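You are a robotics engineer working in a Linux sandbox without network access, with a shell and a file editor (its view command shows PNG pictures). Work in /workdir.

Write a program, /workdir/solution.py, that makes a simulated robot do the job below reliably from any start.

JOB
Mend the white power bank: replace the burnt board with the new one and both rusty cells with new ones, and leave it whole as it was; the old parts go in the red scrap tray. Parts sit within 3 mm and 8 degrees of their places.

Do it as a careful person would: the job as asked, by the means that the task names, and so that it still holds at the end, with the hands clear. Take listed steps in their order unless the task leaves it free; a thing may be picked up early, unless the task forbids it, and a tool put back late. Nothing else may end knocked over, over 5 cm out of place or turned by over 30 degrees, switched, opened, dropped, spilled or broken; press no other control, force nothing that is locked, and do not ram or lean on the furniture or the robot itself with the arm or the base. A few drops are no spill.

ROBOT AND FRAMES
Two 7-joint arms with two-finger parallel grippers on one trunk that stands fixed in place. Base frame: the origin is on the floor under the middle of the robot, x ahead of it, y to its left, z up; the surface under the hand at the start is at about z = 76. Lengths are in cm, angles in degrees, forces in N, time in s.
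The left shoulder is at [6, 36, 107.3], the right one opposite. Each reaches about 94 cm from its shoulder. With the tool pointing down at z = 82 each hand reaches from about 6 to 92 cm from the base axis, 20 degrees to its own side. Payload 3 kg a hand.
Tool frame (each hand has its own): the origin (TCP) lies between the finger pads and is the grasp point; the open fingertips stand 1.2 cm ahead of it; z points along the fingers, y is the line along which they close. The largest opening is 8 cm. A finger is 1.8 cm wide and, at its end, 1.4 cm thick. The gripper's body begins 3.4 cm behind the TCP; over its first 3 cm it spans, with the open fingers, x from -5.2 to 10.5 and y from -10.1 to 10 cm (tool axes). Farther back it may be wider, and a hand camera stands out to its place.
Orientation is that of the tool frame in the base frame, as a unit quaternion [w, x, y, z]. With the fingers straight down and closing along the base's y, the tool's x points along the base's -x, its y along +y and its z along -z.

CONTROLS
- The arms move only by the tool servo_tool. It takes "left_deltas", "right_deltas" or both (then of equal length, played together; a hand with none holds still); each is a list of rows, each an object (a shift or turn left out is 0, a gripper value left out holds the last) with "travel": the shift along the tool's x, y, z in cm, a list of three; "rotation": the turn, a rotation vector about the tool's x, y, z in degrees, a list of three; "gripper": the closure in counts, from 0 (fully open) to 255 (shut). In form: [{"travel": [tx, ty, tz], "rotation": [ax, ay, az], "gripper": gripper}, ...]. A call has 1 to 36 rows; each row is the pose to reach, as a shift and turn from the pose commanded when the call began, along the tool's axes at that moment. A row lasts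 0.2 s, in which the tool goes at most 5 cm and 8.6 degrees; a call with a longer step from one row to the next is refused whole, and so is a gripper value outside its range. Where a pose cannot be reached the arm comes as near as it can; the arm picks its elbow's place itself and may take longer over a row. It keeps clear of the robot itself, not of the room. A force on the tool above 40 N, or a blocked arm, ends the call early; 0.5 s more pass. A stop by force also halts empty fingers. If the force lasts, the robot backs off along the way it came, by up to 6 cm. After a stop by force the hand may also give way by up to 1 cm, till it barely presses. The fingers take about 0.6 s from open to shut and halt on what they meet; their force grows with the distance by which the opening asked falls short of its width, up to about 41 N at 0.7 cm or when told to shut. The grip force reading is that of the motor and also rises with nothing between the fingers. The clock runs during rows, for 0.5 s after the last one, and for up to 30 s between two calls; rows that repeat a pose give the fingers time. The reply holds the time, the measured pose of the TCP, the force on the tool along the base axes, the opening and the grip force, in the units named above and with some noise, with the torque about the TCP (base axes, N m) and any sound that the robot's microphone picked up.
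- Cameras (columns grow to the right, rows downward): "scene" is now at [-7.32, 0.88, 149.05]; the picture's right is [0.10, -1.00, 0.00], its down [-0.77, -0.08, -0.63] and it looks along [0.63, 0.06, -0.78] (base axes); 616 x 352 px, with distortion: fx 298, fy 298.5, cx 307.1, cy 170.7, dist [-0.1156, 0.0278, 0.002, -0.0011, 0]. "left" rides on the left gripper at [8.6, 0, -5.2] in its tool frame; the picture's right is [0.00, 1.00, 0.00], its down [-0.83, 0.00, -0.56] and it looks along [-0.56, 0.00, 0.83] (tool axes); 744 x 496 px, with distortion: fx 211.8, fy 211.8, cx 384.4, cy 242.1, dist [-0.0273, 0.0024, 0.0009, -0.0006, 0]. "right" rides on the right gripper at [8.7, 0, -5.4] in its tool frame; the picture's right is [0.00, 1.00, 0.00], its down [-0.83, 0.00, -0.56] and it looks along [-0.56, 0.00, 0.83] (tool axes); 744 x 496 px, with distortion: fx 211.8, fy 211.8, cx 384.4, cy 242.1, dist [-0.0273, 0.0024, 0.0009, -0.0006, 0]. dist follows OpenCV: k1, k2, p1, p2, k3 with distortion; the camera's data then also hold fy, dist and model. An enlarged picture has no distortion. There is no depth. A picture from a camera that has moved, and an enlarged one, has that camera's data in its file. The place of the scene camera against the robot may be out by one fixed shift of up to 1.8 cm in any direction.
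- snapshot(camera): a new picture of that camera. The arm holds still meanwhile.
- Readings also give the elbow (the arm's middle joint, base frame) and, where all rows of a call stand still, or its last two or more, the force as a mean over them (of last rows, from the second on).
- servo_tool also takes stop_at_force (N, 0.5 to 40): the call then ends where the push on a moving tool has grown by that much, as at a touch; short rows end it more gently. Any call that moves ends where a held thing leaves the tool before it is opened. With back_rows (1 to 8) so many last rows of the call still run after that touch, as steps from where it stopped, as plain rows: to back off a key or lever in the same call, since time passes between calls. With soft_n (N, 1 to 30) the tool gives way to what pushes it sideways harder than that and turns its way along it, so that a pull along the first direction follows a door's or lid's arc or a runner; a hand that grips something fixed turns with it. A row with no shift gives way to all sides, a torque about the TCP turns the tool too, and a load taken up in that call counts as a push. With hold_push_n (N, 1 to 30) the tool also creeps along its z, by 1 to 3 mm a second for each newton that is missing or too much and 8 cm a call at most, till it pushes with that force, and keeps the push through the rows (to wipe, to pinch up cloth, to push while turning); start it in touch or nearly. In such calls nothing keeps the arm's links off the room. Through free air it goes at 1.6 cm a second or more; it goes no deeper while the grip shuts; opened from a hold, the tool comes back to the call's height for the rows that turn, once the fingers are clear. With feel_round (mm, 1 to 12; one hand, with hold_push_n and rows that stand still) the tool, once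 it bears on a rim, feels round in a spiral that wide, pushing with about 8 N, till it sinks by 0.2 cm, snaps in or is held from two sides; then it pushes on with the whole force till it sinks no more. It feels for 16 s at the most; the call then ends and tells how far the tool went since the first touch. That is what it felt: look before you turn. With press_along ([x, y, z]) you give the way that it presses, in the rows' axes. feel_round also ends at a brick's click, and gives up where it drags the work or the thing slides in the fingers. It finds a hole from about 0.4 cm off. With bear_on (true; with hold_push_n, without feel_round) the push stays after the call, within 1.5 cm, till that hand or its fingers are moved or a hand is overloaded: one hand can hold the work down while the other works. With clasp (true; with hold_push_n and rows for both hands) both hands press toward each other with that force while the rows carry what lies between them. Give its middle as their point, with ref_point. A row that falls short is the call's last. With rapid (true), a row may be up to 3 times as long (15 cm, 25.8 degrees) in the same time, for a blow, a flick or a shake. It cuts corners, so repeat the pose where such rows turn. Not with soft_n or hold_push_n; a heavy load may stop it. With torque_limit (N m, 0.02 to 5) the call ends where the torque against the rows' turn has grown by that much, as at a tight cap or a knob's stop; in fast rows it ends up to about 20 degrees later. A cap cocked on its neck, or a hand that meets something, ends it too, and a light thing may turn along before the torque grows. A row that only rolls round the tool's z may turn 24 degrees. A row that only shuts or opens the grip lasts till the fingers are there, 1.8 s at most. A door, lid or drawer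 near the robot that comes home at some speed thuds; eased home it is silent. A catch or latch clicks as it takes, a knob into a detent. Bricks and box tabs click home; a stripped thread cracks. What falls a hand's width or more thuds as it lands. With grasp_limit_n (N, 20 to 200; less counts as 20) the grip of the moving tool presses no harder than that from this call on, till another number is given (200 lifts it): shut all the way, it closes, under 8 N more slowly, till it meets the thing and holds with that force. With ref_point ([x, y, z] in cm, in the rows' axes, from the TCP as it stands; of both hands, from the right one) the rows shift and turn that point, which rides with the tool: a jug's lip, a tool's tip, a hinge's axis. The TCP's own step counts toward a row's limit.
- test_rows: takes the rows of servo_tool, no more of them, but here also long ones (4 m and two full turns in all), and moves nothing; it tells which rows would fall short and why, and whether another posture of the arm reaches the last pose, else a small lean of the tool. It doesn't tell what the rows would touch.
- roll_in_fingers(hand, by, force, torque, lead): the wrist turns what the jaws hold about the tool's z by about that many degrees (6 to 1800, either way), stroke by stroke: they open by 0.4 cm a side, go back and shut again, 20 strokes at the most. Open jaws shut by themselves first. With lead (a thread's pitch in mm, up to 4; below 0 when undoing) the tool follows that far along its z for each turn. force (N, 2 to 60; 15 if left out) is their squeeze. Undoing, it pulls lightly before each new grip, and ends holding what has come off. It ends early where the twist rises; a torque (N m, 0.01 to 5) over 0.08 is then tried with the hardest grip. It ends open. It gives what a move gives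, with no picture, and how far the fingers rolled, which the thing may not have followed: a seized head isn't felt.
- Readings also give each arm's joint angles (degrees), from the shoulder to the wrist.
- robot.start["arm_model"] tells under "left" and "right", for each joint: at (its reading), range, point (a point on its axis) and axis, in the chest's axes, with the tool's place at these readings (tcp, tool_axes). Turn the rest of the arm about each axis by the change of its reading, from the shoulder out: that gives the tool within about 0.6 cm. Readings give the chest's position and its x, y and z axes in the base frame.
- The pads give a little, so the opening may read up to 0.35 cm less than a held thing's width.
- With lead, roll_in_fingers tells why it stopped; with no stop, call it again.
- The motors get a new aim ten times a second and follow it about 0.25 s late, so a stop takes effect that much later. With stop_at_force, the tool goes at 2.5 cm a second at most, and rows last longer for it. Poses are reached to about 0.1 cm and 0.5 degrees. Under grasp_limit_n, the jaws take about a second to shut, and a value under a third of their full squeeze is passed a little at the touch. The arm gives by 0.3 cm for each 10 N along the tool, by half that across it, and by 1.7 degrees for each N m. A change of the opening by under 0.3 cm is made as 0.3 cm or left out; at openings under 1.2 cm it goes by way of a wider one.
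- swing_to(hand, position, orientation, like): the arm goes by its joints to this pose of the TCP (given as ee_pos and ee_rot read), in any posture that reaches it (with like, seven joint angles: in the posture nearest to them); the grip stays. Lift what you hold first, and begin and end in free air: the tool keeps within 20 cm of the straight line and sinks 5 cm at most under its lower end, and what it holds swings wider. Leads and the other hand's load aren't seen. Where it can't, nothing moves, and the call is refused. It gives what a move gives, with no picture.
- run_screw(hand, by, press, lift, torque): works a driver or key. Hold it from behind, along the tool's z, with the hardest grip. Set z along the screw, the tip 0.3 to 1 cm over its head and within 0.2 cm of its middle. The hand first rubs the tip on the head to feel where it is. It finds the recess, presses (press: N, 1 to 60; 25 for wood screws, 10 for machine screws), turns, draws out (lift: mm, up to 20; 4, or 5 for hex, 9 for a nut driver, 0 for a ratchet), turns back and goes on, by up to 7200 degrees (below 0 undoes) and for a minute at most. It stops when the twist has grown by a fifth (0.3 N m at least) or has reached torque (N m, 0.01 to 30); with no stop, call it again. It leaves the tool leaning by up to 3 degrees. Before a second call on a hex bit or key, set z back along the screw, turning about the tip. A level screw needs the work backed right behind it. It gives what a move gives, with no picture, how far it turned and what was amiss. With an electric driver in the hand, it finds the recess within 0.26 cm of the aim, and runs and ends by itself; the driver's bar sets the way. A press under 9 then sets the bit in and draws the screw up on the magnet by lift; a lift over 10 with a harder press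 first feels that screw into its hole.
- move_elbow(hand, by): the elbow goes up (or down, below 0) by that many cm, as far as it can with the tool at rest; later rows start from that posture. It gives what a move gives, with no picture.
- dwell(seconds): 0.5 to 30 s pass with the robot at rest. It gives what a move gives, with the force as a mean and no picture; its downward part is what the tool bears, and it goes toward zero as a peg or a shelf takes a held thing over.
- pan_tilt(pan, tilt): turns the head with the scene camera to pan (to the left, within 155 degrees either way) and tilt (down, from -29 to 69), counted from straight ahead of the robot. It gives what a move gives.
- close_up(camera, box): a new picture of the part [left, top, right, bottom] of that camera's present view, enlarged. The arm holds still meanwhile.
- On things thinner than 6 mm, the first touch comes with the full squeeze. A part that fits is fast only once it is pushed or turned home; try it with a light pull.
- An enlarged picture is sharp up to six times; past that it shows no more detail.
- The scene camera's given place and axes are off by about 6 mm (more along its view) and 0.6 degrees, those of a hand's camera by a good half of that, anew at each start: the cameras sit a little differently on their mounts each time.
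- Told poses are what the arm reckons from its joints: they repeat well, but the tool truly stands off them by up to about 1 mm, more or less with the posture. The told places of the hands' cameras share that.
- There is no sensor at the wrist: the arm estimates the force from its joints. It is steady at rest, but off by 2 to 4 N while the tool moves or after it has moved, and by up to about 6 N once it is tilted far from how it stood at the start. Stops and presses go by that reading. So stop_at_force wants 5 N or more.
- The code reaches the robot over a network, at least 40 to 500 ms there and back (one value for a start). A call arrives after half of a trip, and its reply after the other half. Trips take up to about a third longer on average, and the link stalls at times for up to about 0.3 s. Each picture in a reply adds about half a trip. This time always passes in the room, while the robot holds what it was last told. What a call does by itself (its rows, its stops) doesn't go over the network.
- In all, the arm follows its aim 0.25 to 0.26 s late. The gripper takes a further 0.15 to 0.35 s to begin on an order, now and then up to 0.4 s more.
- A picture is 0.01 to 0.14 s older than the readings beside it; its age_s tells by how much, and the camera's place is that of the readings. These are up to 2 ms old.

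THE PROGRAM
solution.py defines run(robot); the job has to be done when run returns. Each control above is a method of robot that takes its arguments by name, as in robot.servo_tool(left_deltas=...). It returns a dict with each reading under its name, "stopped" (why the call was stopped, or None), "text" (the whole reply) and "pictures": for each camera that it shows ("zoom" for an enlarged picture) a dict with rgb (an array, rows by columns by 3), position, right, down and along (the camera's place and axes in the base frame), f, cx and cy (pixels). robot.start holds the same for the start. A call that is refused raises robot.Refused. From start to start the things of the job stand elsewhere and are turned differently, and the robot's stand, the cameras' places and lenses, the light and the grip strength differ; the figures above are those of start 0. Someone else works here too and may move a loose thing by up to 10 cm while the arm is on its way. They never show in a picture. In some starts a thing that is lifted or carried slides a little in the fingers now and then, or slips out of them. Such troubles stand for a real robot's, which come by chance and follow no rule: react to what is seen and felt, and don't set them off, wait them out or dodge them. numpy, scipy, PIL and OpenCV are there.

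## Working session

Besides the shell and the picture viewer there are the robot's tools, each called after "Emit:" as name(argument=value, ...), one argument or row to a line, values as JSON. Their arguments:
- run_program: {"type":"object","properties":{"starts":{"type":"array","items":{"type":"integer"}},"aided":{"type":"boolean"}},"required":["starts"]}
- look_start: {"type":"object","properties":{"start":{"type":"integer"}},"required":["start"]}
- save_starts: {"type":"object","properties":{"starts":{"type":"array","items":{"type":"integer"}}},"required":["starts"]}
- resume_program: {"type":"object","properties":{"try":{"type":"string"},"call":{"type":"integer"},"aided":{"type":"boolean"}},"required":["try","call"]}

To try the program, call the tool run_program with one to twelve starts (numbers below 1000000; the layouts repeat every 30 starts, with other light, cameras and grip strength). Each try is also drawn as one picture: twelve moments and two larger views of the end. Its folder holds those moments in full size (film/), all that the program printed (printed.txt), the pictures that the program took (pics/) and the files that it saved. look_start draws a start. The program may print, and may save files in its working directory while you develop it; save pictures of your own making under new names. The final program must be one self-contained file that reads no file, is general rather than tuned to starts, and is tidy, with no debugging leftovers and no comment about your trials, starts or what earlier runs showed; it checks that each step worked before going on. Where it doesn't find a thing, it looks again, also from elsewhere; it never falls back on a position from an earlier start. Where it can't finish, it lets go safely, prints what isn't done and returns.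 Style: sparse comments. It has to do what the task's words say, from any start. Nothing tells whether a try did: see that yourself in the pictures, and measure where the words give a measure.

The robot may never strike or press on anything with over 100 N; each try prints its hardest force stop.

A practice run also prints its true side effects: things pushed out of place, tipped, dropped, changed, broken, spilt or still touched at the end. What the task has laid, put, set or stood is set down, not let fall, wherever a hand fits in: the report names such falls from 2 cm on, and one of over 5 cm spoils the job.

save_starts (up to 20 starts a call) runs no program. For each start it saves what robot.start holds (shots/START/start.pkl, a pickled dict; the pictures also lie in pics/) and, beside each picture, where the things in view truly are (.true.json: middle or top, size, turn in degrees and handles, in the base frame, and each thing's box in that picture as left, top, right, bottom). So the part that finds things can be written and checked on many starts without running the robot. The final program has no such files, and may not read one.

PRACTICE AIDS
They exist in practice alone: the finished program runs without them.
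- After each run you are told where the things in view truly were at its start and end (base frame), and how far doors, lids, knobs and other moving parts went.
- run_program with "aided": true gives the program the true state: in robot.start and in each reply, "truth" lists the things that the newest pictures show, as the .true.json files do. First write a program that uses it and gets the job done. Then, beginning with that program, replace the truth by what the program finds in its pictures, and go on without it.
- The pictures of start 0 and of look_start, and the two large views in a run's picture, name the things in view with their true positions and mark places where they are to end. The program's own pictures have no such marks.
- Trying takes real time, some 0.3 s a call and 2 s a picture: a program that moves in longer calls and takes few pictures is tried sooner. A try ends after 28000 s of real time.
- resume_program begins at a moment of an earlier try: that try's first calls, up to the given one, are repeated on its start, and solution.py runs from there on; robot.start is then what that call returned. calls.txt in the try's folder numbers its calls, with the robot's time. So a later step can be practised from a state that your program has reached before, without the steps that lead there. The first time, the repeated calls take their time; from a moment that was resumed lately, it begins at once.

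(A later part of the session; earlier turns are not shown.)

View /workdir/pics/m.png

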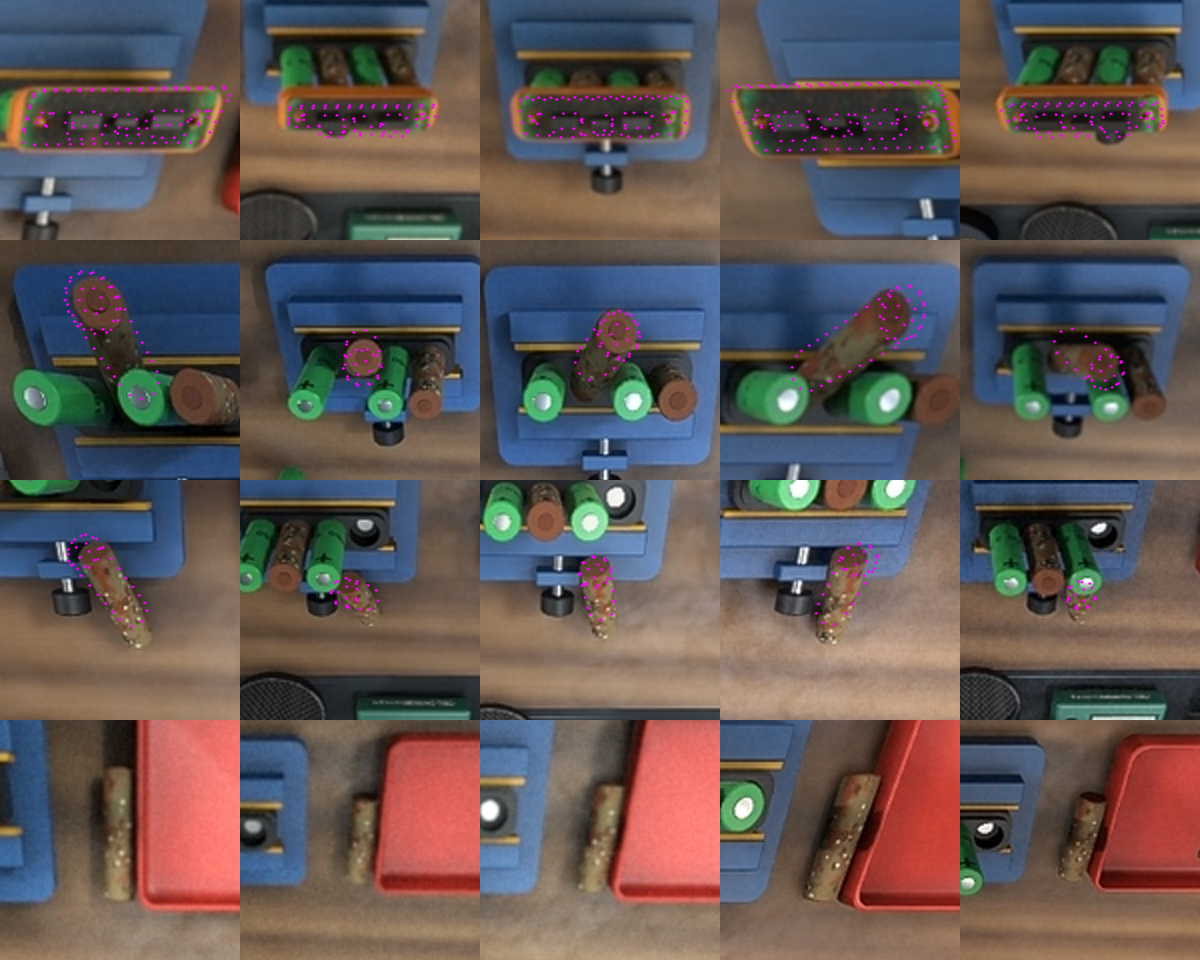

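```bash
cd /workdir && ls && ls dev tools && wc -l dev/p[1-6]_*.py && cat tools/mk.sh && cat dev/t21.py
```

```text
dev
dev_bak_0931
pics
runs
shots
solution.py
start0
tools
dev:
c1.py
c2.py
c3.py
c4.py
c5.py
c6.py
c7.py
c8.py
dbg.py
dims.pkl
drop.py
e1.py
e2.py
e3.py
e4.py
e5.py
e6.py
e7.py
e8.py
e9.py
he.pkl
k1.py
lib0.py
off.py
off2.py
off3.py
p1_geom.py
p2_models.py
p3_vision.py
p4_arm.py
p5_bench.py
p6_job.py
shellcams.pkl
sv.py
t1.py
t10.py
t11.py
t12.py
t13.py
t14.py
t15.py
t16.py
t17.py
t18.py
t19.py
t2.py
t20.py
t21.py
t3.py
t4.py
t5.py
t6.py
t7.py
t8.py
t9.py
v1
x1.py

tools:
ed.py
lg.py
mk.sh
mont.py
sm.py
tab.py
  158 dev/p1_geom.py
  219 dev/p2_models.py
  252 dev/p3_vision.py
  152 dev/p4_arm.py
   95 dev/p5_bench.py
  722 dev/p6_job.py
 1598 total
#!/bin/bash
# mk.sh [RESUME tuple] [LAST] [extra file]
cd /workdir; cat dev/p[1-9]_*.py dev/dbg.py $3 > solution.py; echo "RESUME = ${1:-None}; LAST = ${2:-99}" >> solution.py; python -c "import ast;ast.parse(open('solution.py').read())"
exec(open('/workdir/dev/off3.py').read())
ims=[]
for r,k,get,c in (('027_start137',2,lambda j:j.burnt,(54.9,-9,86.4)),('027_start115',2,lambda j:[t for t in j.rusty if t.state=='loose'][0],(53.6,10.6,82.6)),('027_start113',3,lambda j:j.rusty[0],(66.3,3.8,78.4)),('027_start120',2,lambda j:j.rusty[0],(57,16.5,76.9))):
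    j=loadjob(r,f'viewstate{k}'); V=loadviews(r,k); t=get(j); t.T=None
    W=j.masked(t,V); pl=j.places(t); far=norm(pl[:,:2]-c[:2])>6
    s,T=find(t.kind,W,pl); s2,T2=find(t.kind,W,pl[far]); t.T=T
    print(r,f'{s:.2f}',t.centre,c,f'lean {lean(T):.0f}','| elsewhere',f'{s2:.2f}',T2 is not None and T2[:3,3])
    ims+=[crop(V[i],c,60,2,[t.body]) for i in (3,4,5,9,10)]
    for goals in [j.scrap_spots]+[functools.partial(j.spots,rest=rest) for rest in t.kind.rests]:
        g=j.plan(t,goals); print('   ',g and (j.arm.side,untwist(inv(DOWN)@g.pose)[[0,2,4,5]].round(1),g.width,j.arm.stance(gripping(t.T,g)).round()))
sheet(ims,5)
```

```bash
cd /workdir && cat dev/p1_*.py dev/p2_*.py
```

```text
"""Mends the power bank: new board, new cells, old parts into the scrap tray."""
import contextlib
import copy
import functools
import heapq
import itertools
from dataclasses import dataclass, field

import cv2
import numpy as np
from scipy import ndimage
from scipy.sparse.csgraph import connected_components
from scipy.spatial import cKDTree
from scipy.spatial.transform import Rotation

BENCH = 76.0
random = np.random.default_rng(0)
inv = np.linalg.inv


class Trouble(Exception):
    """The job cannot go on."""


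class Setback(Exception):
    """A step has to be tried again."""


class Lost(Setback):
    """A thing is not where it was thought to be."""


# ---------------------------------------------------------------- poses

def pose(p=(0, 0, 0), R=np.eye(3)):
    p, R = np.asarray(p, float), np.asarray(R, float)
    T = np.zeros(np.broadcast_shapes(p.shape[:-1], R.shape[:-2]) + (4, 4))
    T[..., :3, :3], T[..., :3, 3], T[..., 3, 3] = R, p, 1
    return T


def shift(x=0.0, y=0.0, z=0.0):
    return pose((x, y, z))


def twist(v):
    """Pose from a shift and a rotation vector in degrees."""
    v = np.array(v, float)
    return pose(v[..., :3], Rotation.from_rotvec(v[..., 3:], degrees=True).as_matrix())


def untwist(T):
    return np.r_[T[:3, 3], Rotation.from_matrix(T[:3, :3]).as_rotvec(degrees=True)]


def turn(x=0.0, y=0.0, z=0.0):
    return twist((0, 0, 0, x, y, z))


def apply(T, P):
    """The points P moved by one pose, or by each of many."""
    return np.asarray(P, float) @ T[..., :3, :3].swapaxes(-1, -2) + (T[:, None, :3, 3] if T.ndim == 3 else T[:3, 3])


def raised(T, height):
    return shift(z=height) @ T


def norm(v):
    return np.linalg.norm(v, axis=-1)


def unit(v):
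    return v / (norm(v)[..., None] + 1e-12)


def heading(T):
    return np.degrees(np.arctan2(T[1, 0], T[0, 0]))


def lean(T):
    return np.degrees(np.arccos(np.clip(T[..., 2, 2], -1, 1)))


def wrap(degrees):
    return (degrees + 180) % 360 - 180


def grid(*axes):
    return np.stack(np.meshgrid(*axes, indexing='ij'), -1).reshape(-1, len(axes))


# ---------------------------------------------------------------- shapes

class Solid:
    """A convex stack of rounded rectangles: (z, half length, half width, corner radius, x, y)."""

    def __init__(self, rings, mark=False, seen=True):
        steps = 6 if max(ring[3] for ring in rings) > 0 else 0
        corner = np.repeat(np.arange(4), steps + 1)
        a = np.radians(90 * corner + np.tile(np.linspace(0, 90, steps + 1), 4))
        sx, sy = np.array([1, -1, -1, 1])[corner], np.array([1, 1, -1, -1])[corner]
        V = np.array([np.c_[x + sx * (hx - r + 1e-4) + r * np.cos(a), y + sy * (hy - r + 1e-4) + r * np.sin(a),
                            np.full(len(a), z)] for z, hx, hy, r, x, y in rings])
        up, ahead = np.array([0, 0, 1.0]), np.roll(V, -1, 1)
        side = unit(np.cross(ahead[:-1] - V[:-1], V[1:] - V[:-1]))
        cap = np.broadcast_to(up, (1,) + V.shape[1:])
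        faces = np.concatenate([-cap, side, cap])

        def rows(*parts):
            return np.concatenate([part.reshape(-1, 3) for part in parts])

        self.a, self.b = rows(V, V[:-1]), rows(ahead, V[1:])
        self.left, self.right = rows(faces[:-1], side), rows(faces[1:], np.roll(side, 1, 1))
        self.sharp = (self.left * self.right).sum(1) < 0.8
        self.corners = rows(V)
        self.normals = rows(side, up, -up)
        self.offsets = (self.normals * rows(V[:-1], V[-1, 0], V[0, 0])).sum(1)
        self.mark, self.seen = mark, seen

    def edges(self, eye):
        sight = unit(eye - self.a)
        left, right = (sight * self.left).sum(1) > 0, (sight * self.right).sum(1) > 0
        shown = sight[:, 2] > 0.2 if self.mark else (left != right) | (left & self.sharp)
        return self.a[shown], self.b[shown]

    def hides(self, eye, P, grow):
        rate = (P - eye) @ self.normals.T
        t = (self.offsets + grow - self.normals @ eye) / np.where(rate == 0, 1e-12, rate)
        return np.where(rate < 0, t, 0).max(1).clip(0) < np.where(rate >= 0, t, 1).min(1).clip(None, 1)


def block(hx, hy, z0, z1, r=0.0, x=0.0, y=0.0, seen=True):
    return Solid([(z0, hx, hy, r, x, y), (z1, hx, hy, r, x, y)], seen=seen)


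def lathe(profile, x=0.0):
    return Solid([(z, r, r, r, x, 0) for z, r in profile])


def outline(hx, hy, z, r, x=0.0):
    return Solid([(z, hx, hy, r, x, 0)], mark=True)


def circle(r, z, x=0.0):
    return outline(r, r, z, r, x)


def skin(solids, gap=0.4):
    """Points spread over the solids."""
    points = []
    for solid in solids:
        if not solid.mark:
            low, high = solid.corners.min(0), solid.corners.max(0)
            P = grid(*[np.linspace(a, b, int((b - a) / gap) + 2) for a, b in zip(low, high)])
            outside = (P @ solid.normals.T - solid.offsets).max(1)
            points += [P[(outside < 0.01) & (outside > -gap / 2)], solid.corners]
    return np.concatenate(points)


# ---------------------------------------------------------------- colours

def ramp(value, low, high):
    return np.clip((value - low) / (high - low), 0, 1)


def brightness(r, g, b):
    return 16 * np.exp((r + g + b) / 6)


def warmth(r, g, b):
    return r - b


def greenness(r, g, b):
    return 2 * g - r - b


def redness(r, g, b):
    return r - 3 * g + 2 * b


def green(r, g, b):
    return ramp(g - np.maximum(r, b), 0.05, 0.22)


def vivid(r, g, b):
    return ramp(g - np.maximum(r, b), 0.38, 0.55)


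def blue(r, g, b):
    return ramp(b - r, 0.25, 0.45) * ramp(b - g, 0.08, 0.2)


def red(r, g, b):
    return ramp(r - g, 0.45, 0.65) * ramp(b - g, -0.4, -0.25)


def orange(r, g, b):
    return ramp(r - b, 0.62, 0.85) * ramp(g - b, 0.3, 0.45)


def white(r, g, b):
    return ramp(np.ptp([r, g, b], axis=0), 0.3, 0.18) * ramp(g, 3.9, 4.3)


def rust(r, g, b):
    return ramp(r - b, 0.35, 0.55) * ramp(b - g, -0.1, -0.22)


def dark(r, g, b):
    return ramp(np.maximum(r, b), 4.75, 4.35) * ramp(r - g, 0.2, 0.1)


# ---------------------------------------------------------------- the hand

DOWN = turn(y=180)
PALM = np.concatenate([
    skin([block(2.3, 10.2, -6, -3.4), block(3.2, 10.2, -10.7, -6), block(2.6, 1.8, -8.4, -4.5, x=-2.6),
          block(2.15, 2, -9, -4.7, x=9.15), block(3.5, 2, -10, -7.3, x=3.5)], 1.2),
    skin([block(7, 7, -16, -11), block(9.5, 9.5, -29, -16)], 2.5)])


def fingers(width):
    def piece(sign, *rings, seen=True):
        return Solid([(z, hx, (far - near) / 2, 0, 0, sign * (width + near + far) / 2)
                      for z, hx, near, far in rings], seen=seen)

    solids = []
    for sign in (-1, 1):
        for near, far in ((0, 0.943), (0.943, 1.413)):
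            solids.append(piece(sign, (-0.493, 0.878, near, far), (1.026, 0.878, near, far), (1.22, 0.53, near, far)))
        solids += [piece(sign, (-1.9, 1.005, 1.585, 2.335), (-0.538, 0.905, 0.802, 1.56)),
                   piece(sign, (-3.4, 1.1, 0.6, 2.7), (-1.9, 1.05, 1.3, 2.6), seen=False)]
    return solids + [block(2.2, 10.2, -3.9, -3.4, seen=False)]


TIPS = np.concatenate([solid.corners for solid in fingers(3)[:-1]])


@functools.cache
def hand(*widths):
    return np.concatenate([PALM] + [skin(fingers(width)[:-1], 0.5) for width in widths])


# ---------------------------------------------------------------- the things

@dataclass(eq=False)
class Grip:
    pose: np.ndarray  # of the tool in the thing's frame
    width: float
    opening: float
    cost: float = 0.0
    exact: bool = False  # good for fitting the part into the bank
    skew: float = 0.0  # the hand comes turned by so much, and the closing pads turn the thing

    @property
    def hand(self):
        return hand(self.width, self.opening)


@dataclass(eq=False)
class Kind:
    """Origin in the middle of the underside, x along the length, z up."""
    solids: list
    probes: list
    rests: list
    grips: list = field(default_factory=list)
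    entry: float = 0.0  # how far over its seat it first meets the bank
    spins: tuple = (0,)

    def __post_init__(self):
        self.skin = skin(self.solids)
        self.colour, self.core, _ = self.probes[0]
        self.middle = (self.skin.min(0) + self.skin.max(0)) / 2


def grips(z, width, opening, pitches=(0,), spins=(0, 180), xs=(0,), cost=0.0):
    return [Grip(shift(x, 0, z) @ turn(z=spin) @ DOWN @ turn(y=pitch), width, opening, cost,
                 pitch == spin % 180 == x == 0) for x, spin, pitch in itertools.product(xs, spins, pitches)]


def skewed(straight, wider):
    return [Grip(grip.pose, grip.width, min(grip.opening + wider * abs(skew), 8), grip.cost + abs(skew) / 7, skew=skew)
            for grip in straight for skew in (0, *both(18, 36))]


def both(*values):
    return [sign * value for value in values for sign in (-1, 1)]


def hoop(hx, hy, heights, count=12):
    a = np.linspace(0, 2 * np.pi, count, endpoint=False)
    ring = np.c_[np.cos(a), np.sin(a)]
    if hx != hy:
        ring = np.clip(ring * [1.1, 2.2], -1, 1)
    return np.concatenate([np.c_[ring * [hx, hy], np.full(count, z)] for z in heights])


def pairs(make):
    return [solid for sign in (-1, 1) for solid in make(sign)]


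SLOTS = (-3.15, -1.05, 1.05, 3.15)
CELL_SEAT, SHELL_SEAT, SPACER_SEAT, BOARD_SEAT = 2.8, 3.6, 8.9, 9.78
TRAY_FLOOR = 0.4

VICE = [block(6.58, 5.18, 0, 1.82, 1.0), block(4.7, 1.455, 1.82, 3.6, 0.9, seen=False),
        block(4.39, 1.2, 3.6, 4.1, 0.7, seen=False),
        *pairs(lambda s: [block(5.16, 0.762, 1.82, 3.18, y=s * 2.508), block(4.99, 0.145, 1.82, 3.19, y=s * 1.6)])]
CELL_SOLIDS = [lathe([(0, 0.92), (6.31, 0.92), (6.39, 0.84)]), circle(0.39, 6.48)]
BOARD_SOLIDS = [block(4.0, 1.1, 0, 0.14, 0.3), block(0.43, 0.137, 0.14, 1.175),
                *pairs(lambda s: [block(0.646, 0.266, 0.14, 1.175, x=s * 1.7),
                                  circle(0.256, 0.14, s * 3.24), circle(0.345, 0.14, s * 3.24)])]
CELL_CORE, CELL_HALO = hoop(0.6, 0.6, (0.3, 2.2, 4.2, 6.1), 6), hoop(1.6, 1.6, (-0.6, 2, 4.5, 7.1), 8)
BOARD_CORE = grid(np.linspace(-3.7, 3.7, 8), (-0.85, 0.85), (0.14,))
BOARD_HALO = hoop(4.6, 1.7, (0.1,), 20)
WAIST_GRIPS = skewed([grip for z in (3.2, 1.7, 4.7)
                      for grip in grips(z, 1.75, 2.6, both(60, 75, 90, 105, 120), (0,), cost=abs(z - 3.2))], 0.05)
END_GRIPS = skewed([Grip(shift(0, side, 3.24) @ turn(y=90) @ turn(z=spin), 6.45, 7.3, 3 + 3 * abs(side))
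                    for spin in both(90) for side in (0, *both(0.6))], 0.05)
BOARD_GRIPS = [*grips(1.6, 0.24, 1.6),
               *skewed(grips(1.6, 0.5, 1.8, (0, *both(15)), xs=both(1.7), cost=1), 0.035),
               *skewed(grips(1.72, 0.5, 1.8, both(30, 42), xs=both(1.7), cost=1), 0.035),
               *skewed(grips(1.6, 4.65, 6, (0, *both(8, 15)), (90, 270), cost=2), 0.02),
               *skewed(grips(1.72, 4.65, 6, both(22, 30, 42), (90, 270), cost=2), 0.02)]
RIGHTING = grips(5.7, 1.75, 3.4, (-45,), (0,))[0]  # stands a lying cell up
UPRIGHT, LYING, ROUND = turn(), turn(y=90), tuple(range(0, 360, 15))

CELL = Kind(CELL_SOLIDS, [(green, CELL_CORE, 1.1), (vivid, CELL_CORE, 0.5), (green, CELL_HALO, -1)], [UPRIGHT, LYING],
            [*grips(5, 1.75, 3.4, spins=(0,)), *grips(5.7, 1.75, 3.4, (0, *both(20, 35, 45, 55)), (0,), cost=1),
             *WAIST_GRIPS, *END_GRIPS], 1.3, ROUND)
RUSTY = Kind(CELL_SOLIDS, [(rust, CELL_CORE, 1.8), (rust, CELL_HALO, -1)], [UPRIGHT, LYING],
             grips(5.9, 1.75, 3.2, (0, *both(20, 30)), (0,)) + WAIST_GRIPS + END_GRIPS, 1.3, ROUND)
BOARD = Kind(BOARD_SOLIDS, [(green, BOARD_CORE, 1.4), (vivid, BOARD_CORE, -0.3), (green, BOARD_HALO, -0.7),
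                            (green, grid((-2, -1.4, 1.4, 2), (0,), (1.17,)), -0.3)], [UPRIGHT], BOARD_GRIPS, 0.6)
BURNT = Kind(BOARD_SOLIDS, [(dark, BOARD_CORE, 1.6), (dark, BOARD_HALO, -1)], [UPRIGHT], BOARD_GRIPS, 0.6)
SPACER = Kind([block(4.335, 1.18, 0, 0.88, 0.7),
               *pairs(lambda s: [lathe([(0.88, 0.165), (1.22, 0.165), (1.48, 0.08)], s * 3.24)])],
              [(orange, hoop(3.9, 0.9, (0.2, 0.7)), 1.5), (orange, hoop(5, 1.9, (0.4,), 20), -1)],
              [UPRIGHT], grips(1.42, 2.3, 4), 0.4)
SHELL = Kind([block(4.7, 1.455, 0, 7.69, 0.91), outline(0.425, 0.136, 7.69, 0.05),
              *pairs(lambda s: [outline(0.636, 0.266, 7.69, 0.05, s * 1.7)])],
             [(white, hoop(4.2, 1.1, (0.4, 3.8, 7.3)), 1.8), (white, hoop(5.5, 2.3, (-0.8, 3.8, 8.5)), -1)],
             [UPRIGHT], grips(6.1, 2.85, 5), 7.4)
TRAY = Kind([block(7, 5.5, 0, TRAY_FLOOR, seen=False), outline(6.96, 5.46, 2.5, 1),
             *pairs(lambda s: [block(7, 0.2, 0, 2.5, y=s * 5.3, seen=False), block(0.2, 5.5, 0, 2.5, x=s * 6.8, seen=False)])],
            [(red, hoop(6.7, 5.2, (2.3,), 32), 1.3), (red, hoop(7.7, 6.2, (2.5,), 32), -1)], [UPRIGHT])
BANK = Kind(VICE, [(blue, grid((-5.8, -2, 2, 5.8), (-4.5, -2.6, 2.6, 4.5), (2.0,)), 1),
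                   (blue, hoop(7.8, 6.4, (1.0,), 20), -0.5),
                   (white, hoop(3.9, 0.9, (5, 8, 10.8)), 0.5)], [UPRIGHT])


@dataclass(eq=False)
class Thing:
    name: str
    kind: Kind
    state: str = 'loose'  # or mounted, held, scrapped
    seat: np.ndarray = None  # in the bank's frame
    T: np.ndarray = None
    oriented: bool = True  # whether it is known which end is which

    @property
    def centre(self):
        return apply(self.T, self.kind.middle)

    @property
    def points(self):
        return apply(self.T, self.kind.skin)

    @property
    def floor(self):
        return max(BENCH, self.points[:, 2].min())

    @property
    def body(self):
        return self.kind.solids, self.T
```

```bash
cd /workdir && cat dev/p3_*.py dev/p4_*.py
```

```text
# ---------------------------------------------------------------- pictures

def camera_pose(picture):
    axes = np.c_[picture['right'], picture['down'], picture['along']]
    return pose(picture['position'], Rotation.from_matrix(axes).as_matrix())


class View:
    def __init__(self, picture, T=None, blockers=()):
        self.f, self.centre = picture['f'], np.array([picture['cx'], picture['cy']], float)
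        self.T = camera_pose(picture) if T is None else T
        self.blockers = list(blockers)
        self.rgb = np.ascontiguousarray(picture['rgb'])
        if picture.get('dist') is not None:
            K = np.array([[self.f, 0, self.centre[0]], [0, picture['fy'], self.centre[1]], [0, 0, 1]])
            self.rgb = cv2.undistort(self.rgb, K, np.array(picture['dist'], float))
        self.size = np.array(self.rgb.shape[1::-1])
        self.masks, self.weight = {}, 1.0
        self.screen = np.broadcast_to(0, self.rgb.shape[:2])  # points lower than this are hidden

    def soft(self):
        return cv2.GaussianBlur(16 * np.sqrt(self.rgb.astype(np.float32)), (0, 0), 0.7)

    def project(self, Q):
        return Q[..., :2] / np.maximum(Q[..., 2:], 0.5) * self.f + self.centre

    def pixels(self, P):
        return self.project(apply(inv(self.T), P))

    def inside(self, u, margin=0):
        return ((u >= margin) & (u <= self.size - 1 - margin)).all(-1)

    def index(self, u):
        return tuple(u[..., k].clip(0, self.size[k] - 1).round().astype(int) for k in (1, 0))

    def paint(self, shapes):
        """An image of (points, value) pairs, the later ones on top."""
        image = np.zeros(self.rgb.shape[:2], np.float32)
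        for P, value in shapes:
            u = self.pixels(P).clip(-5000, 5000)
            cv2.fillConvexPoly(image, cv2.convexHull(u.round().astype(np.int32)), float(value))
        return cv2.dilate(image, np.ones((7, 7), np.uint8))

    def logs(self):
        return np.log((self.soft() / 16) ** 2 + 6)

    def without(self, shapes, earlier=()):
        """The view without what the shapes hide and what an earlier view from the same place showed."""
        view = copy.copy(self)
        view.screen, view.masks = self.paint(shapes), {}
        for other in earlier:
            if norm(untwist(inv(other.T) @ self.T)) < 1:
                lens = np.array([[self.f, 0, self.centre[0]], [0, self.f, self.centre[1]], [0, 0, 1]])
                warp = lens @ (inv(self.T) @ other.T)[:3, :3] @ inv(lens)
                change = cv2.GaussianBlur(self.logs() - cv2.warpPerspective(other.logs(), warp, self.size), (0, 0), 1)
                change -= np.median(change, (0, 1))
                view.weight = np.maximum(ramp(np.ptp(change, axis=2), 0.12, 0.24), ramp(abs(change[..., 1]), 0.3, 0.5))
        return view

    def mask(self, colour):
        """How much each pixel has this colour; NaN where the hand is in the way."""
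        if colour not in self.masks:
            hidden = self.paint((apply(T, solid.corners), 1) for solids, T in self.blockers for solid in solids)
            shown = self.weight * colour(*self.logs().transpose(2, 0, 1))
            self.masks[colour] = np.where(hidden, np.nan, shown).astype(np.float32)
        return self.masks[colour]

    def read(self, image, P):
        u = self.pixels(P).astype(np.float32)
        return cv2.remap(image, u[..., 0], u[..., 1], cv2.INTER_LINEAR, borderValue=(np.nan,) * 4)


# ---------------------------------------------------------------- finding things by colour

def shade(views, colour, P, doubt=0.5):
    """Mean of a colour at the points P over the views that see them."""
    total, count = np.zeros((2,) + P.shape[:-1])
    for view in views:
        u = view.pixels(P)
        pixel = view.index(u)
        value = view.mask(colour)[pixel]
        seen = view.inside(u) & np.isfinite(value) & (P[..., 2] > view.screen[pixel])
        total += np.where(seen, value, 0)
        count += seen
    return total / np.maximum(count, doubt)


def likeness(kind, views, poses):
    score = 0
    for colour, points, weight in kind.probes:
        score = score + weight * shade(views, colour, apply(poses, points), min(2, len(views))).mean(1)
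    return score


def resting(kind, rest, v):
    """Poses for rows of (x, y, height of the lowest point, tilt about x, tilt about y, heading)."""
    T = twist(v * [0, 0, 0, 1, 1, 0]) @ twist(v * [0, 0, 0, 0, 0, 1]) @ rest @ pose(-kind.middle)
    corners = np.concatenate([solid.corners for solid in kind.solids])
    T[:, 2, 3] = BENCH + v[:, 2] - (T[:, 2, :3] @ corners.T).min(1)
    T[:, :2, 3] += v[:, :2]
    return T


def find(kind, views, places, loose=True):
    """The pose near one of the places (x, y, height over the bench) that best fits the colours, and its score."""
    best = (-1, None)
    for rest in kind.rests:
        likely = places
        if loose:
            height = apply(resting(kind, rest, np.zeros((1, 6)))[0], kind.core)[:, 2].mean()
            likely = places[shade(views, kind.colour, places + (0, 0, height), min(2, len(views))) > 0.3]
        if len(likely) == 0:
            continue
        count = int(np.clip(6 * len(likely), 3000, 20000))
        tilts = random.normal(size=(count, 2)) * random.choice((0, 15 * loose), (count, 1))
        v = np.c_[likely[random.integers(len(likely), size=count)], tilts, random.uniform(-180, 180, count)]
        for scale in np.geomspace(1, 0.08, 10):
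            v[:, 2] = v[:, 2].clip(0)
            score = likeness(kind, views, resting(kind, rest, v)) - 0.002 * norm(v[:, 3:5]) - 0.02 * v[:, 2].clip(0, 3)
            order = np.argsort(-score)[:int(15 + 100 * scale)]
            best = max(best, (score[order[0]], resting(kind, rest, v[order[:1]])[0]), key=lambda pair: pair[0])
            v = v[order[random.integers(len(order), size=800)]]
            v += scale * random.normal(size=v.shape) * [0.5, 0.5, 0.4 * loose, 8 * loose, 8 * loose, 12]
    return best


def traces(view, T):
    """What tells a board's ends apart: the fine print on its face, less what looks the same both ways round."""
    P = grid(np.linspace(-3.85, 3.85, 193), np.linspace(-1, 1, 51), (0.14,)).reshape(193, 51, 3)
    face = view.read(view.mask(brightness), apply(T, P))
    face = cv2.GaussianBlur(face, (0, 0), 1) - cv2.GaussianBlur(face, (0, 0), 2.5)
    return np.nan_to_num(face - face[::-1, ::-1]) * (abs(P[..., 1]) > 0.5) * (abs(P[..., 0]) > 2.7)


def agreement(old, new):
    """From -1, the other way round, to 1, the same way round."""
    return cv2.matchTemplate(np.pad(new, 1), old, cv2.TM_CCORR_NORMED).mean()


# ---------------------------------------------------------------- fitting models to edges

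def rims(view, solids, T, blockers):
    """Visible points on the edges of solids that lie at T in the camera's frame, and the edges' directions."""
    eye, points, ways = inv(T)[:3, 3], [np.zeros((0, 3))], [np.zeros((0, 3))]
    for solid in solids:
        a, b = solid.edges(eye)
        if solid.seen and len(a):
            length = norm(view.project(apply(T, b)) - view.project(apply(T, a))).clip(1e-6, 900)
            ends = np.cumsum(length)
            along = np.arange(3, ends[-1], 6)
            k = np.searchsorted(ends, along)
            P = b[k] - (b - a)[k] * ((ends[k] - along) / length[k])[:, None]
            shown = view.inside(view.project(apply(T, P)), 4)
            for other in solids:
                if other is not solid and not other.mark:
                    shown &= ~other.hides(eye, P, -0.01)
            points.append(P[shown])
            ways.append(unit(b - a)[k][shown])
    P, D = np.concatenate(points), np.concatenate(ways)
    for others, there in [*blockers, *view.blockers]:
        camera = inv(there) @ view.T
        for other in others:
            if not other.mark:
                shown = ~other.hides(camera[:3, 3], apply(camera @ T, P), 0.03)
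                P, D = P[shown], D[shown]
    return P, D


def profiles(view, u, normal, reach):
    """Strength and exact place of the picture's edges along each normal."""
    steps = np.arange(-reach - 1, reach + 2)
    at = (u[:, None] + normal[:, None] * steps[:, None]).astype(np.float32)
    soft = view.soft()
    gx, gy = (cv2.remap(cv2.Sobel(soft, -1, dx, 1 - dx, scale=1 / 8), at[..., 0], at[..., 1], cv2.INTER_CUBIC)
              for dx in (1, 0))
    nx, ny = normal.T[:, :, None, None]
    across, along = norm(gx * nx + gy * ny), norm(gx * ny - gy * nx)
    a, b, c = across[:, :-2], across[:, 1:-1], across[:, 2:]
    peak = (b >= a) & (b > c) & (b > 1.2) & (b > 2 * along[:, 1:-1])
    return np.where(peak, b / (b + 3), 0), steps[1:-1] + np.where(peak, (a - c) / (a - 2 * b + c - 1e-6) / 2, 0)


def hunt(J, strength, start):
    """The step (in spreads) that lays most model edges on edges of the picture."""
    count, reach = len(J), strength.shape[1] // 2
    cloud = start * random.normal(size=(2500, J.shape[1]))
    cloud[0] = 0
    for blur in np.geomspace(max(reach / 12, 1.5), 1.0, 7):
        table = np.tanh(ndimage.gaussian_filter1d(strength, blur, mode='constant') * blur * 2.5)
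        at = (cloud @ J.T + reach + 0.5).clip(0, 2 * reach).astype(int)
        score = table[np.arange(count), at].mean(1) - 0.002 * (cloud ** 2).sum(1)
        kept = cloud[np.argsort(-score)[:40]]
        scatter = inv(J.T @ J / count / (0.6 * blur) ** 2 + np.eye(J.shape[1]) / (0.4 * start) ** 2)
        cloud = kept[random.integers(40, size=1000)]
        cloud = np.r_[kept, cloud + random.normal(size=cloud.shape) @ np.linalg.cholesky(scatter).T]
    return kept[0]


def fit(scene, spread, blockers=()):
    """Fits x, where scene(x) lists (view, solids, their pose in the camera's frame).

    Returns x and, for each item, the share of the model's edges that the picture shows.
    """
    spread = np.array(spread, float)
    x = np.zeros(len(spread))
    for start in (1, 0.25, 0, 0):
        items = scene(x * spread)
        moved = [scene((x + 1e-3 * step) * spread) for step in np.eye(len(x))]
        found = []
        for i, (view, solids, T) in enumerate(items):
            P, D = rims(view, solids, T, blockers)
            u = view.project(apply(T, P))
            normal = unit(view.project(apply(T, P + 0.01 * D)) - u)[:, ::-1] * [1, -1]
            J = np.array([((view.project(apply(other[i][2], P)) - u) * normal).sum(1) for other in moved]).T * 1e3
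            found.append((view, u, normal, J))
        J = np.concatenate([item[3] for item in found])
        if len(J) < 30:
            return x * spread, np.zeros(len(items))
        reach = int(min(5 + 2.5 * start * norm(J).max(), 200))
        strength, place = map(np.concatenate, zip(*[profiles(*item[:3], reach) for item in found if len(item[1])]))
        telling = (J @ inv(J.T @ J + 50 * np.eye(len(x))) * J).sum(1)
        some = random.choice(len(J), 600, p=telling / telling.sum())
        step = hunt(J[some], strength[some], start) if start else np.zeros(len(x))
        for blur in (2, 1.5, 1, 0.8, 0.8):
            off = place - (J @ step)[:, None]
            weight = strength * np.exp(-0.5 * (off / blur) ** 2)
            pick = np.arange(len(J)), weight.argmax(1)
            off, weight = off[pick], weight[pick]
            step = step + np.linalg.solve(J.T * weight @ J + 4 * np.eye(len(x)), J.T * weight @ off - 4 * (x + step))
        x = x + step
    hits = np.split((abs(off) < 1.3) & (weight > 0), np.cumsum([len(item[1]) for item in found])[:-1])
    return x * spread, np.array([hit.sum() / max(len(hit), 20) for hit in hits])


def fit_pose(views, solids, T, centre, spread, blockers=(), axes=np.eye(4)):
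    """Refines the pose T; the spread counts along the given axes and about the centre.

    The arm's readings are not exact, so each view but the last may shift a little.
    """
    frame = pose(centre, axes[:3, :3])

    def moved(x):
        return frame @ twist(x[:6]) @ inv(frame) @ T

    def scene(x):
        offsets = [*x[6:].reshape(-1, 2), (0, 0)]
        return [(view, solids, shift(*offset) @ inv(view.T) @ moved(x)) for view, offset in zip(views, offsets)]

    x, shares = fit(scene, [*spread] + [0.05, 0.05] * (len(views) - 1), blockers)
    return moved(x), shares.min()


# ---------------------------------------------------------------- an arm

def spin_of(T):
    Q = T @ DOWN
    return np.degrees(np.arctan2(Q[..., 1, 0] - Q[..., 0, 1], Q[..., 0, 0] + Q[..., 1, 1]))


def tool_pose(x, y, z, tilt_x=0.0, tilt_y=0.0, spin=0.0):
    return shift(x, y, z) @ turn(tilt_x, tilt_y) @ turn(z=spin) @ DOWN


def row(v):
    return {'travel': v[:3].tolist(), 'rotation': v[3:].tolist()}


class Arm:
    def __init__(self, robot, side):
        self.robot, self.side = robot, side
        self.sign = 1 if side == 'left' else -1
        self.shoulder = np.array([6, 36 * self.sign, 107.3])
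        self.middle = -75 * self.sign
        self.rest = tool_pose(42, 48 * self.sign, 107)
        self.read(robot.start)
        self.aim = self.at
        self.lens = robot.start['pictures'][side]
        self.mount = self.told_mount = inv(self.at) @ camera_pose(self.lens)
        self.load = self.grip = self.hold = self.first_hold = self.secure = None

    def read(self, reply):
        w, x, y, z = reply[self.side + '_ee_rot']
        self.at = pose(reply[self.side + '_ee_pos'], Rotation.from_quat([x, y, z, w]).as_matrix())
        self.width, self.elbow = reply[self.side + '_gripper_width'], reply[self.side + '_elbow']
        self.stopped, self.text = reply.get('stopped'), reply.get('text', '')

    def span(self, T):
        """From shoulder to wrist; the arm is straight at 72."""
        axis = T[..., :3, 2]
        wrist = T[..., :3, 3] - 21 * axis - self.shoulder
        return norm(wrist - 8.8 * unit(wrist - axis * (wrist * axis).sum(-1, keepdims=True)))

    def strain(self, T):
        tilt, spin, span = 180 - lean(T), abs(wrap(spin_of(T) - self.middle)), self.span(T)
        to_other_arm = norm((T[..., :3, 3] - 21 * T[..., :3, 2] - self.shoulder * (1, -1, 1))[..., :2])
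        cramp = np.maximum(span - 60, 34 - span).clip(0) + 2 * (26 - to_other_arm).clip(0)
        cost = tilt / 15 + (spin / 80) ** 2 + (cramp / 4) ** 2
        return np.where((tilt < 57) & (spin < 135) & (span < 69), cost, np.inf)

    def within_reach(self, T, span):
        while self.span(T) > span:
            T = pose(0.3 * unit((self.shoulder - T[:3, 3]) * [1, 1, 0])) @ T
        return T

    def stance(self, T):
        """A tool pose as place, tilt from straight down, and spin counted round the wrist's middle."""
        tilt = unit(np.cross([0, 0, -1.0], T[:3, 2])) * (180 - lean(T))
        return np.r_[T[:3, 3], tilt[:2], self.middle + wrap(spin_of(T) - self.middle)]

    def path(self, poses, pace, swivel):
        stances, path = [self.stance(T) for T in poses], []
        for a, b in zip(stances, stances[1:]):
            d = b - a
            count = int(max(norm(d[:3]) / pace, (norm(d[3:5]) + abs(d[5])) / swivel)) + 1
            path += [tool_pose(*(a + d * k / count)) for k in range(1, count + 1)]
        return path

    def rows(self, path):
        return [row(untwist(inv(self.aim) @ T)) for T in path]

    def servo(self, rows, **options):
        self.read(self.robot.servo_tool(**{self.side + '_deltas': rows}, **options))
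        self.aim = self.aim @ twist(np.r_[rows[-1]['travel'], rows[-1]['rotation']])
        if self.stopped or 'hold_push_n' in options or self.miss(self.aim) > 0.8:
            self.aim = self.at
        if self.load:
            self.load.T = self.at @ self.hold

    def miss(self, T):
        v = untwist(inv(self.at) @ T)
        return max(norm(v[:3]), norm(v[3:]) / 8)

    def go(self, *goals, pace=4.5, touch=None):
        """Moves straight through the goals; False if a touch or anything else ended the move early."""
        options = {'stop_at_force': touch} if touch else {}
        path = self.path([self.aim, *goals], pace, 8)
        path += path[-1:] * 2
        for k in range(0, len(path), 21):
            self.servo(self.rows(path[k:k + 21]), **options)
            if self.stopped or self.miss(path[:k + 21][-1]) > 0.8:
                return False
        return True

    def settle(self, T):
        """The servo skips tiny steps, so each axis that is off steps away and comes back."""
        fine = np.array([0.03, 0.03, 0.15, 0.2, 0.2, 0.25])
        for _ in range(5):
            error = untwist(inv(self.at) @ T)
            wrong = abs(error) > fine
            if not wrong.any():
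                break
            away = wrong * -np.sign(error) * np.repeat((0.16, 0.7), 3)
            self.servo([row(away)] * 2 + [row(wrong * (error - 0.7 * error.clip(-fine, fine)))] * 4)

    def reaches(self, *goals):
        rows = self.rows(self.path([self.aim, *goals], 60, 60))
        return 'fall short' not in self.robot.test_rows(**{self.side + '_deltas': rows})['text']

    def jaws(self, width):
        self.servo([{**row(np.zeros(6)), 'gripper': int(round(255 * (1 - width / 8)))}] * 2)

    def close_up(self, box):
        picture = self.robot.close_up(camera=self.side, box=[int(v) for v in box])['pictures']['zoom']
        self.at = pose(self.at[:3, 3], (camera_pose(picture) @ inv(self.told_mount))[:3, :3])
        return View(picture, self.at @ self.mount, [(fingers(self.width), self.at)])

    def look(self, P, border=12):
        """A picture that just takes in the points P."""
        Q = apply(inv(self.at @ self.mount), P)
        flat = Q[:, :2] / Q[:, 2:].clip(2)
        bend = 1 + self.lens['dist'][0] * (flat ** 2).sum(1, keepdims=True).clip(0, 3)
        u = flat * bend * self.lens['f'] + [self.lens['cx'], self.lens['cy']]
        size = np.array(self.lens['rgb'].shape[1::-1])
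        u = u.clip(0, size)
        half = size / 2 * np.clip(((np.ptp(u, axis=0) + 2 * border) / size).max(), 0.18, 1)
        middle = ((u.min(0) + u.max(0)) / 2).clip(half, size - half)
        return self.close_up(np.r_[middle - half, middle + half])

    def overview(self):
        height, width = self.lens['rgb'].shape[:2]
        left = self.lens['cx'] - 0.37 * width
        view = self.close_up([left, 0, left + 0.74 * width, 0.74 * height])
        if self.load:
            view.blockers.append(self.load.body)
        return view

    def find_camera(self):
        """Learns from its own fingers where the camera really sits."""
        seen = []
        for width in (4, 1.4, 8):
            self.jaws(width)
            view = self.look(apply(self.at, grid((-1, 1), (-width / 2 - 1.5, width / 2 + 1.5), (-1, 1.3))), 25)
            view.blockers = []
            seen.append((view, fingers(self.width)))

        def scene(x):
            return [(view, solids, inv(self.told_mount @ twist(x))) for view, solids in seen]

        fits = [fit(scene, [spread] * 3 + [0.3] * 3) for spread in (0.3, 0.45, 0.6)]
        x, shares = max(fits, key=lambda result: result[1].sum())
        self.mount = self.told_mount @ twist(x)
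        return shares.min() > 0.5
```

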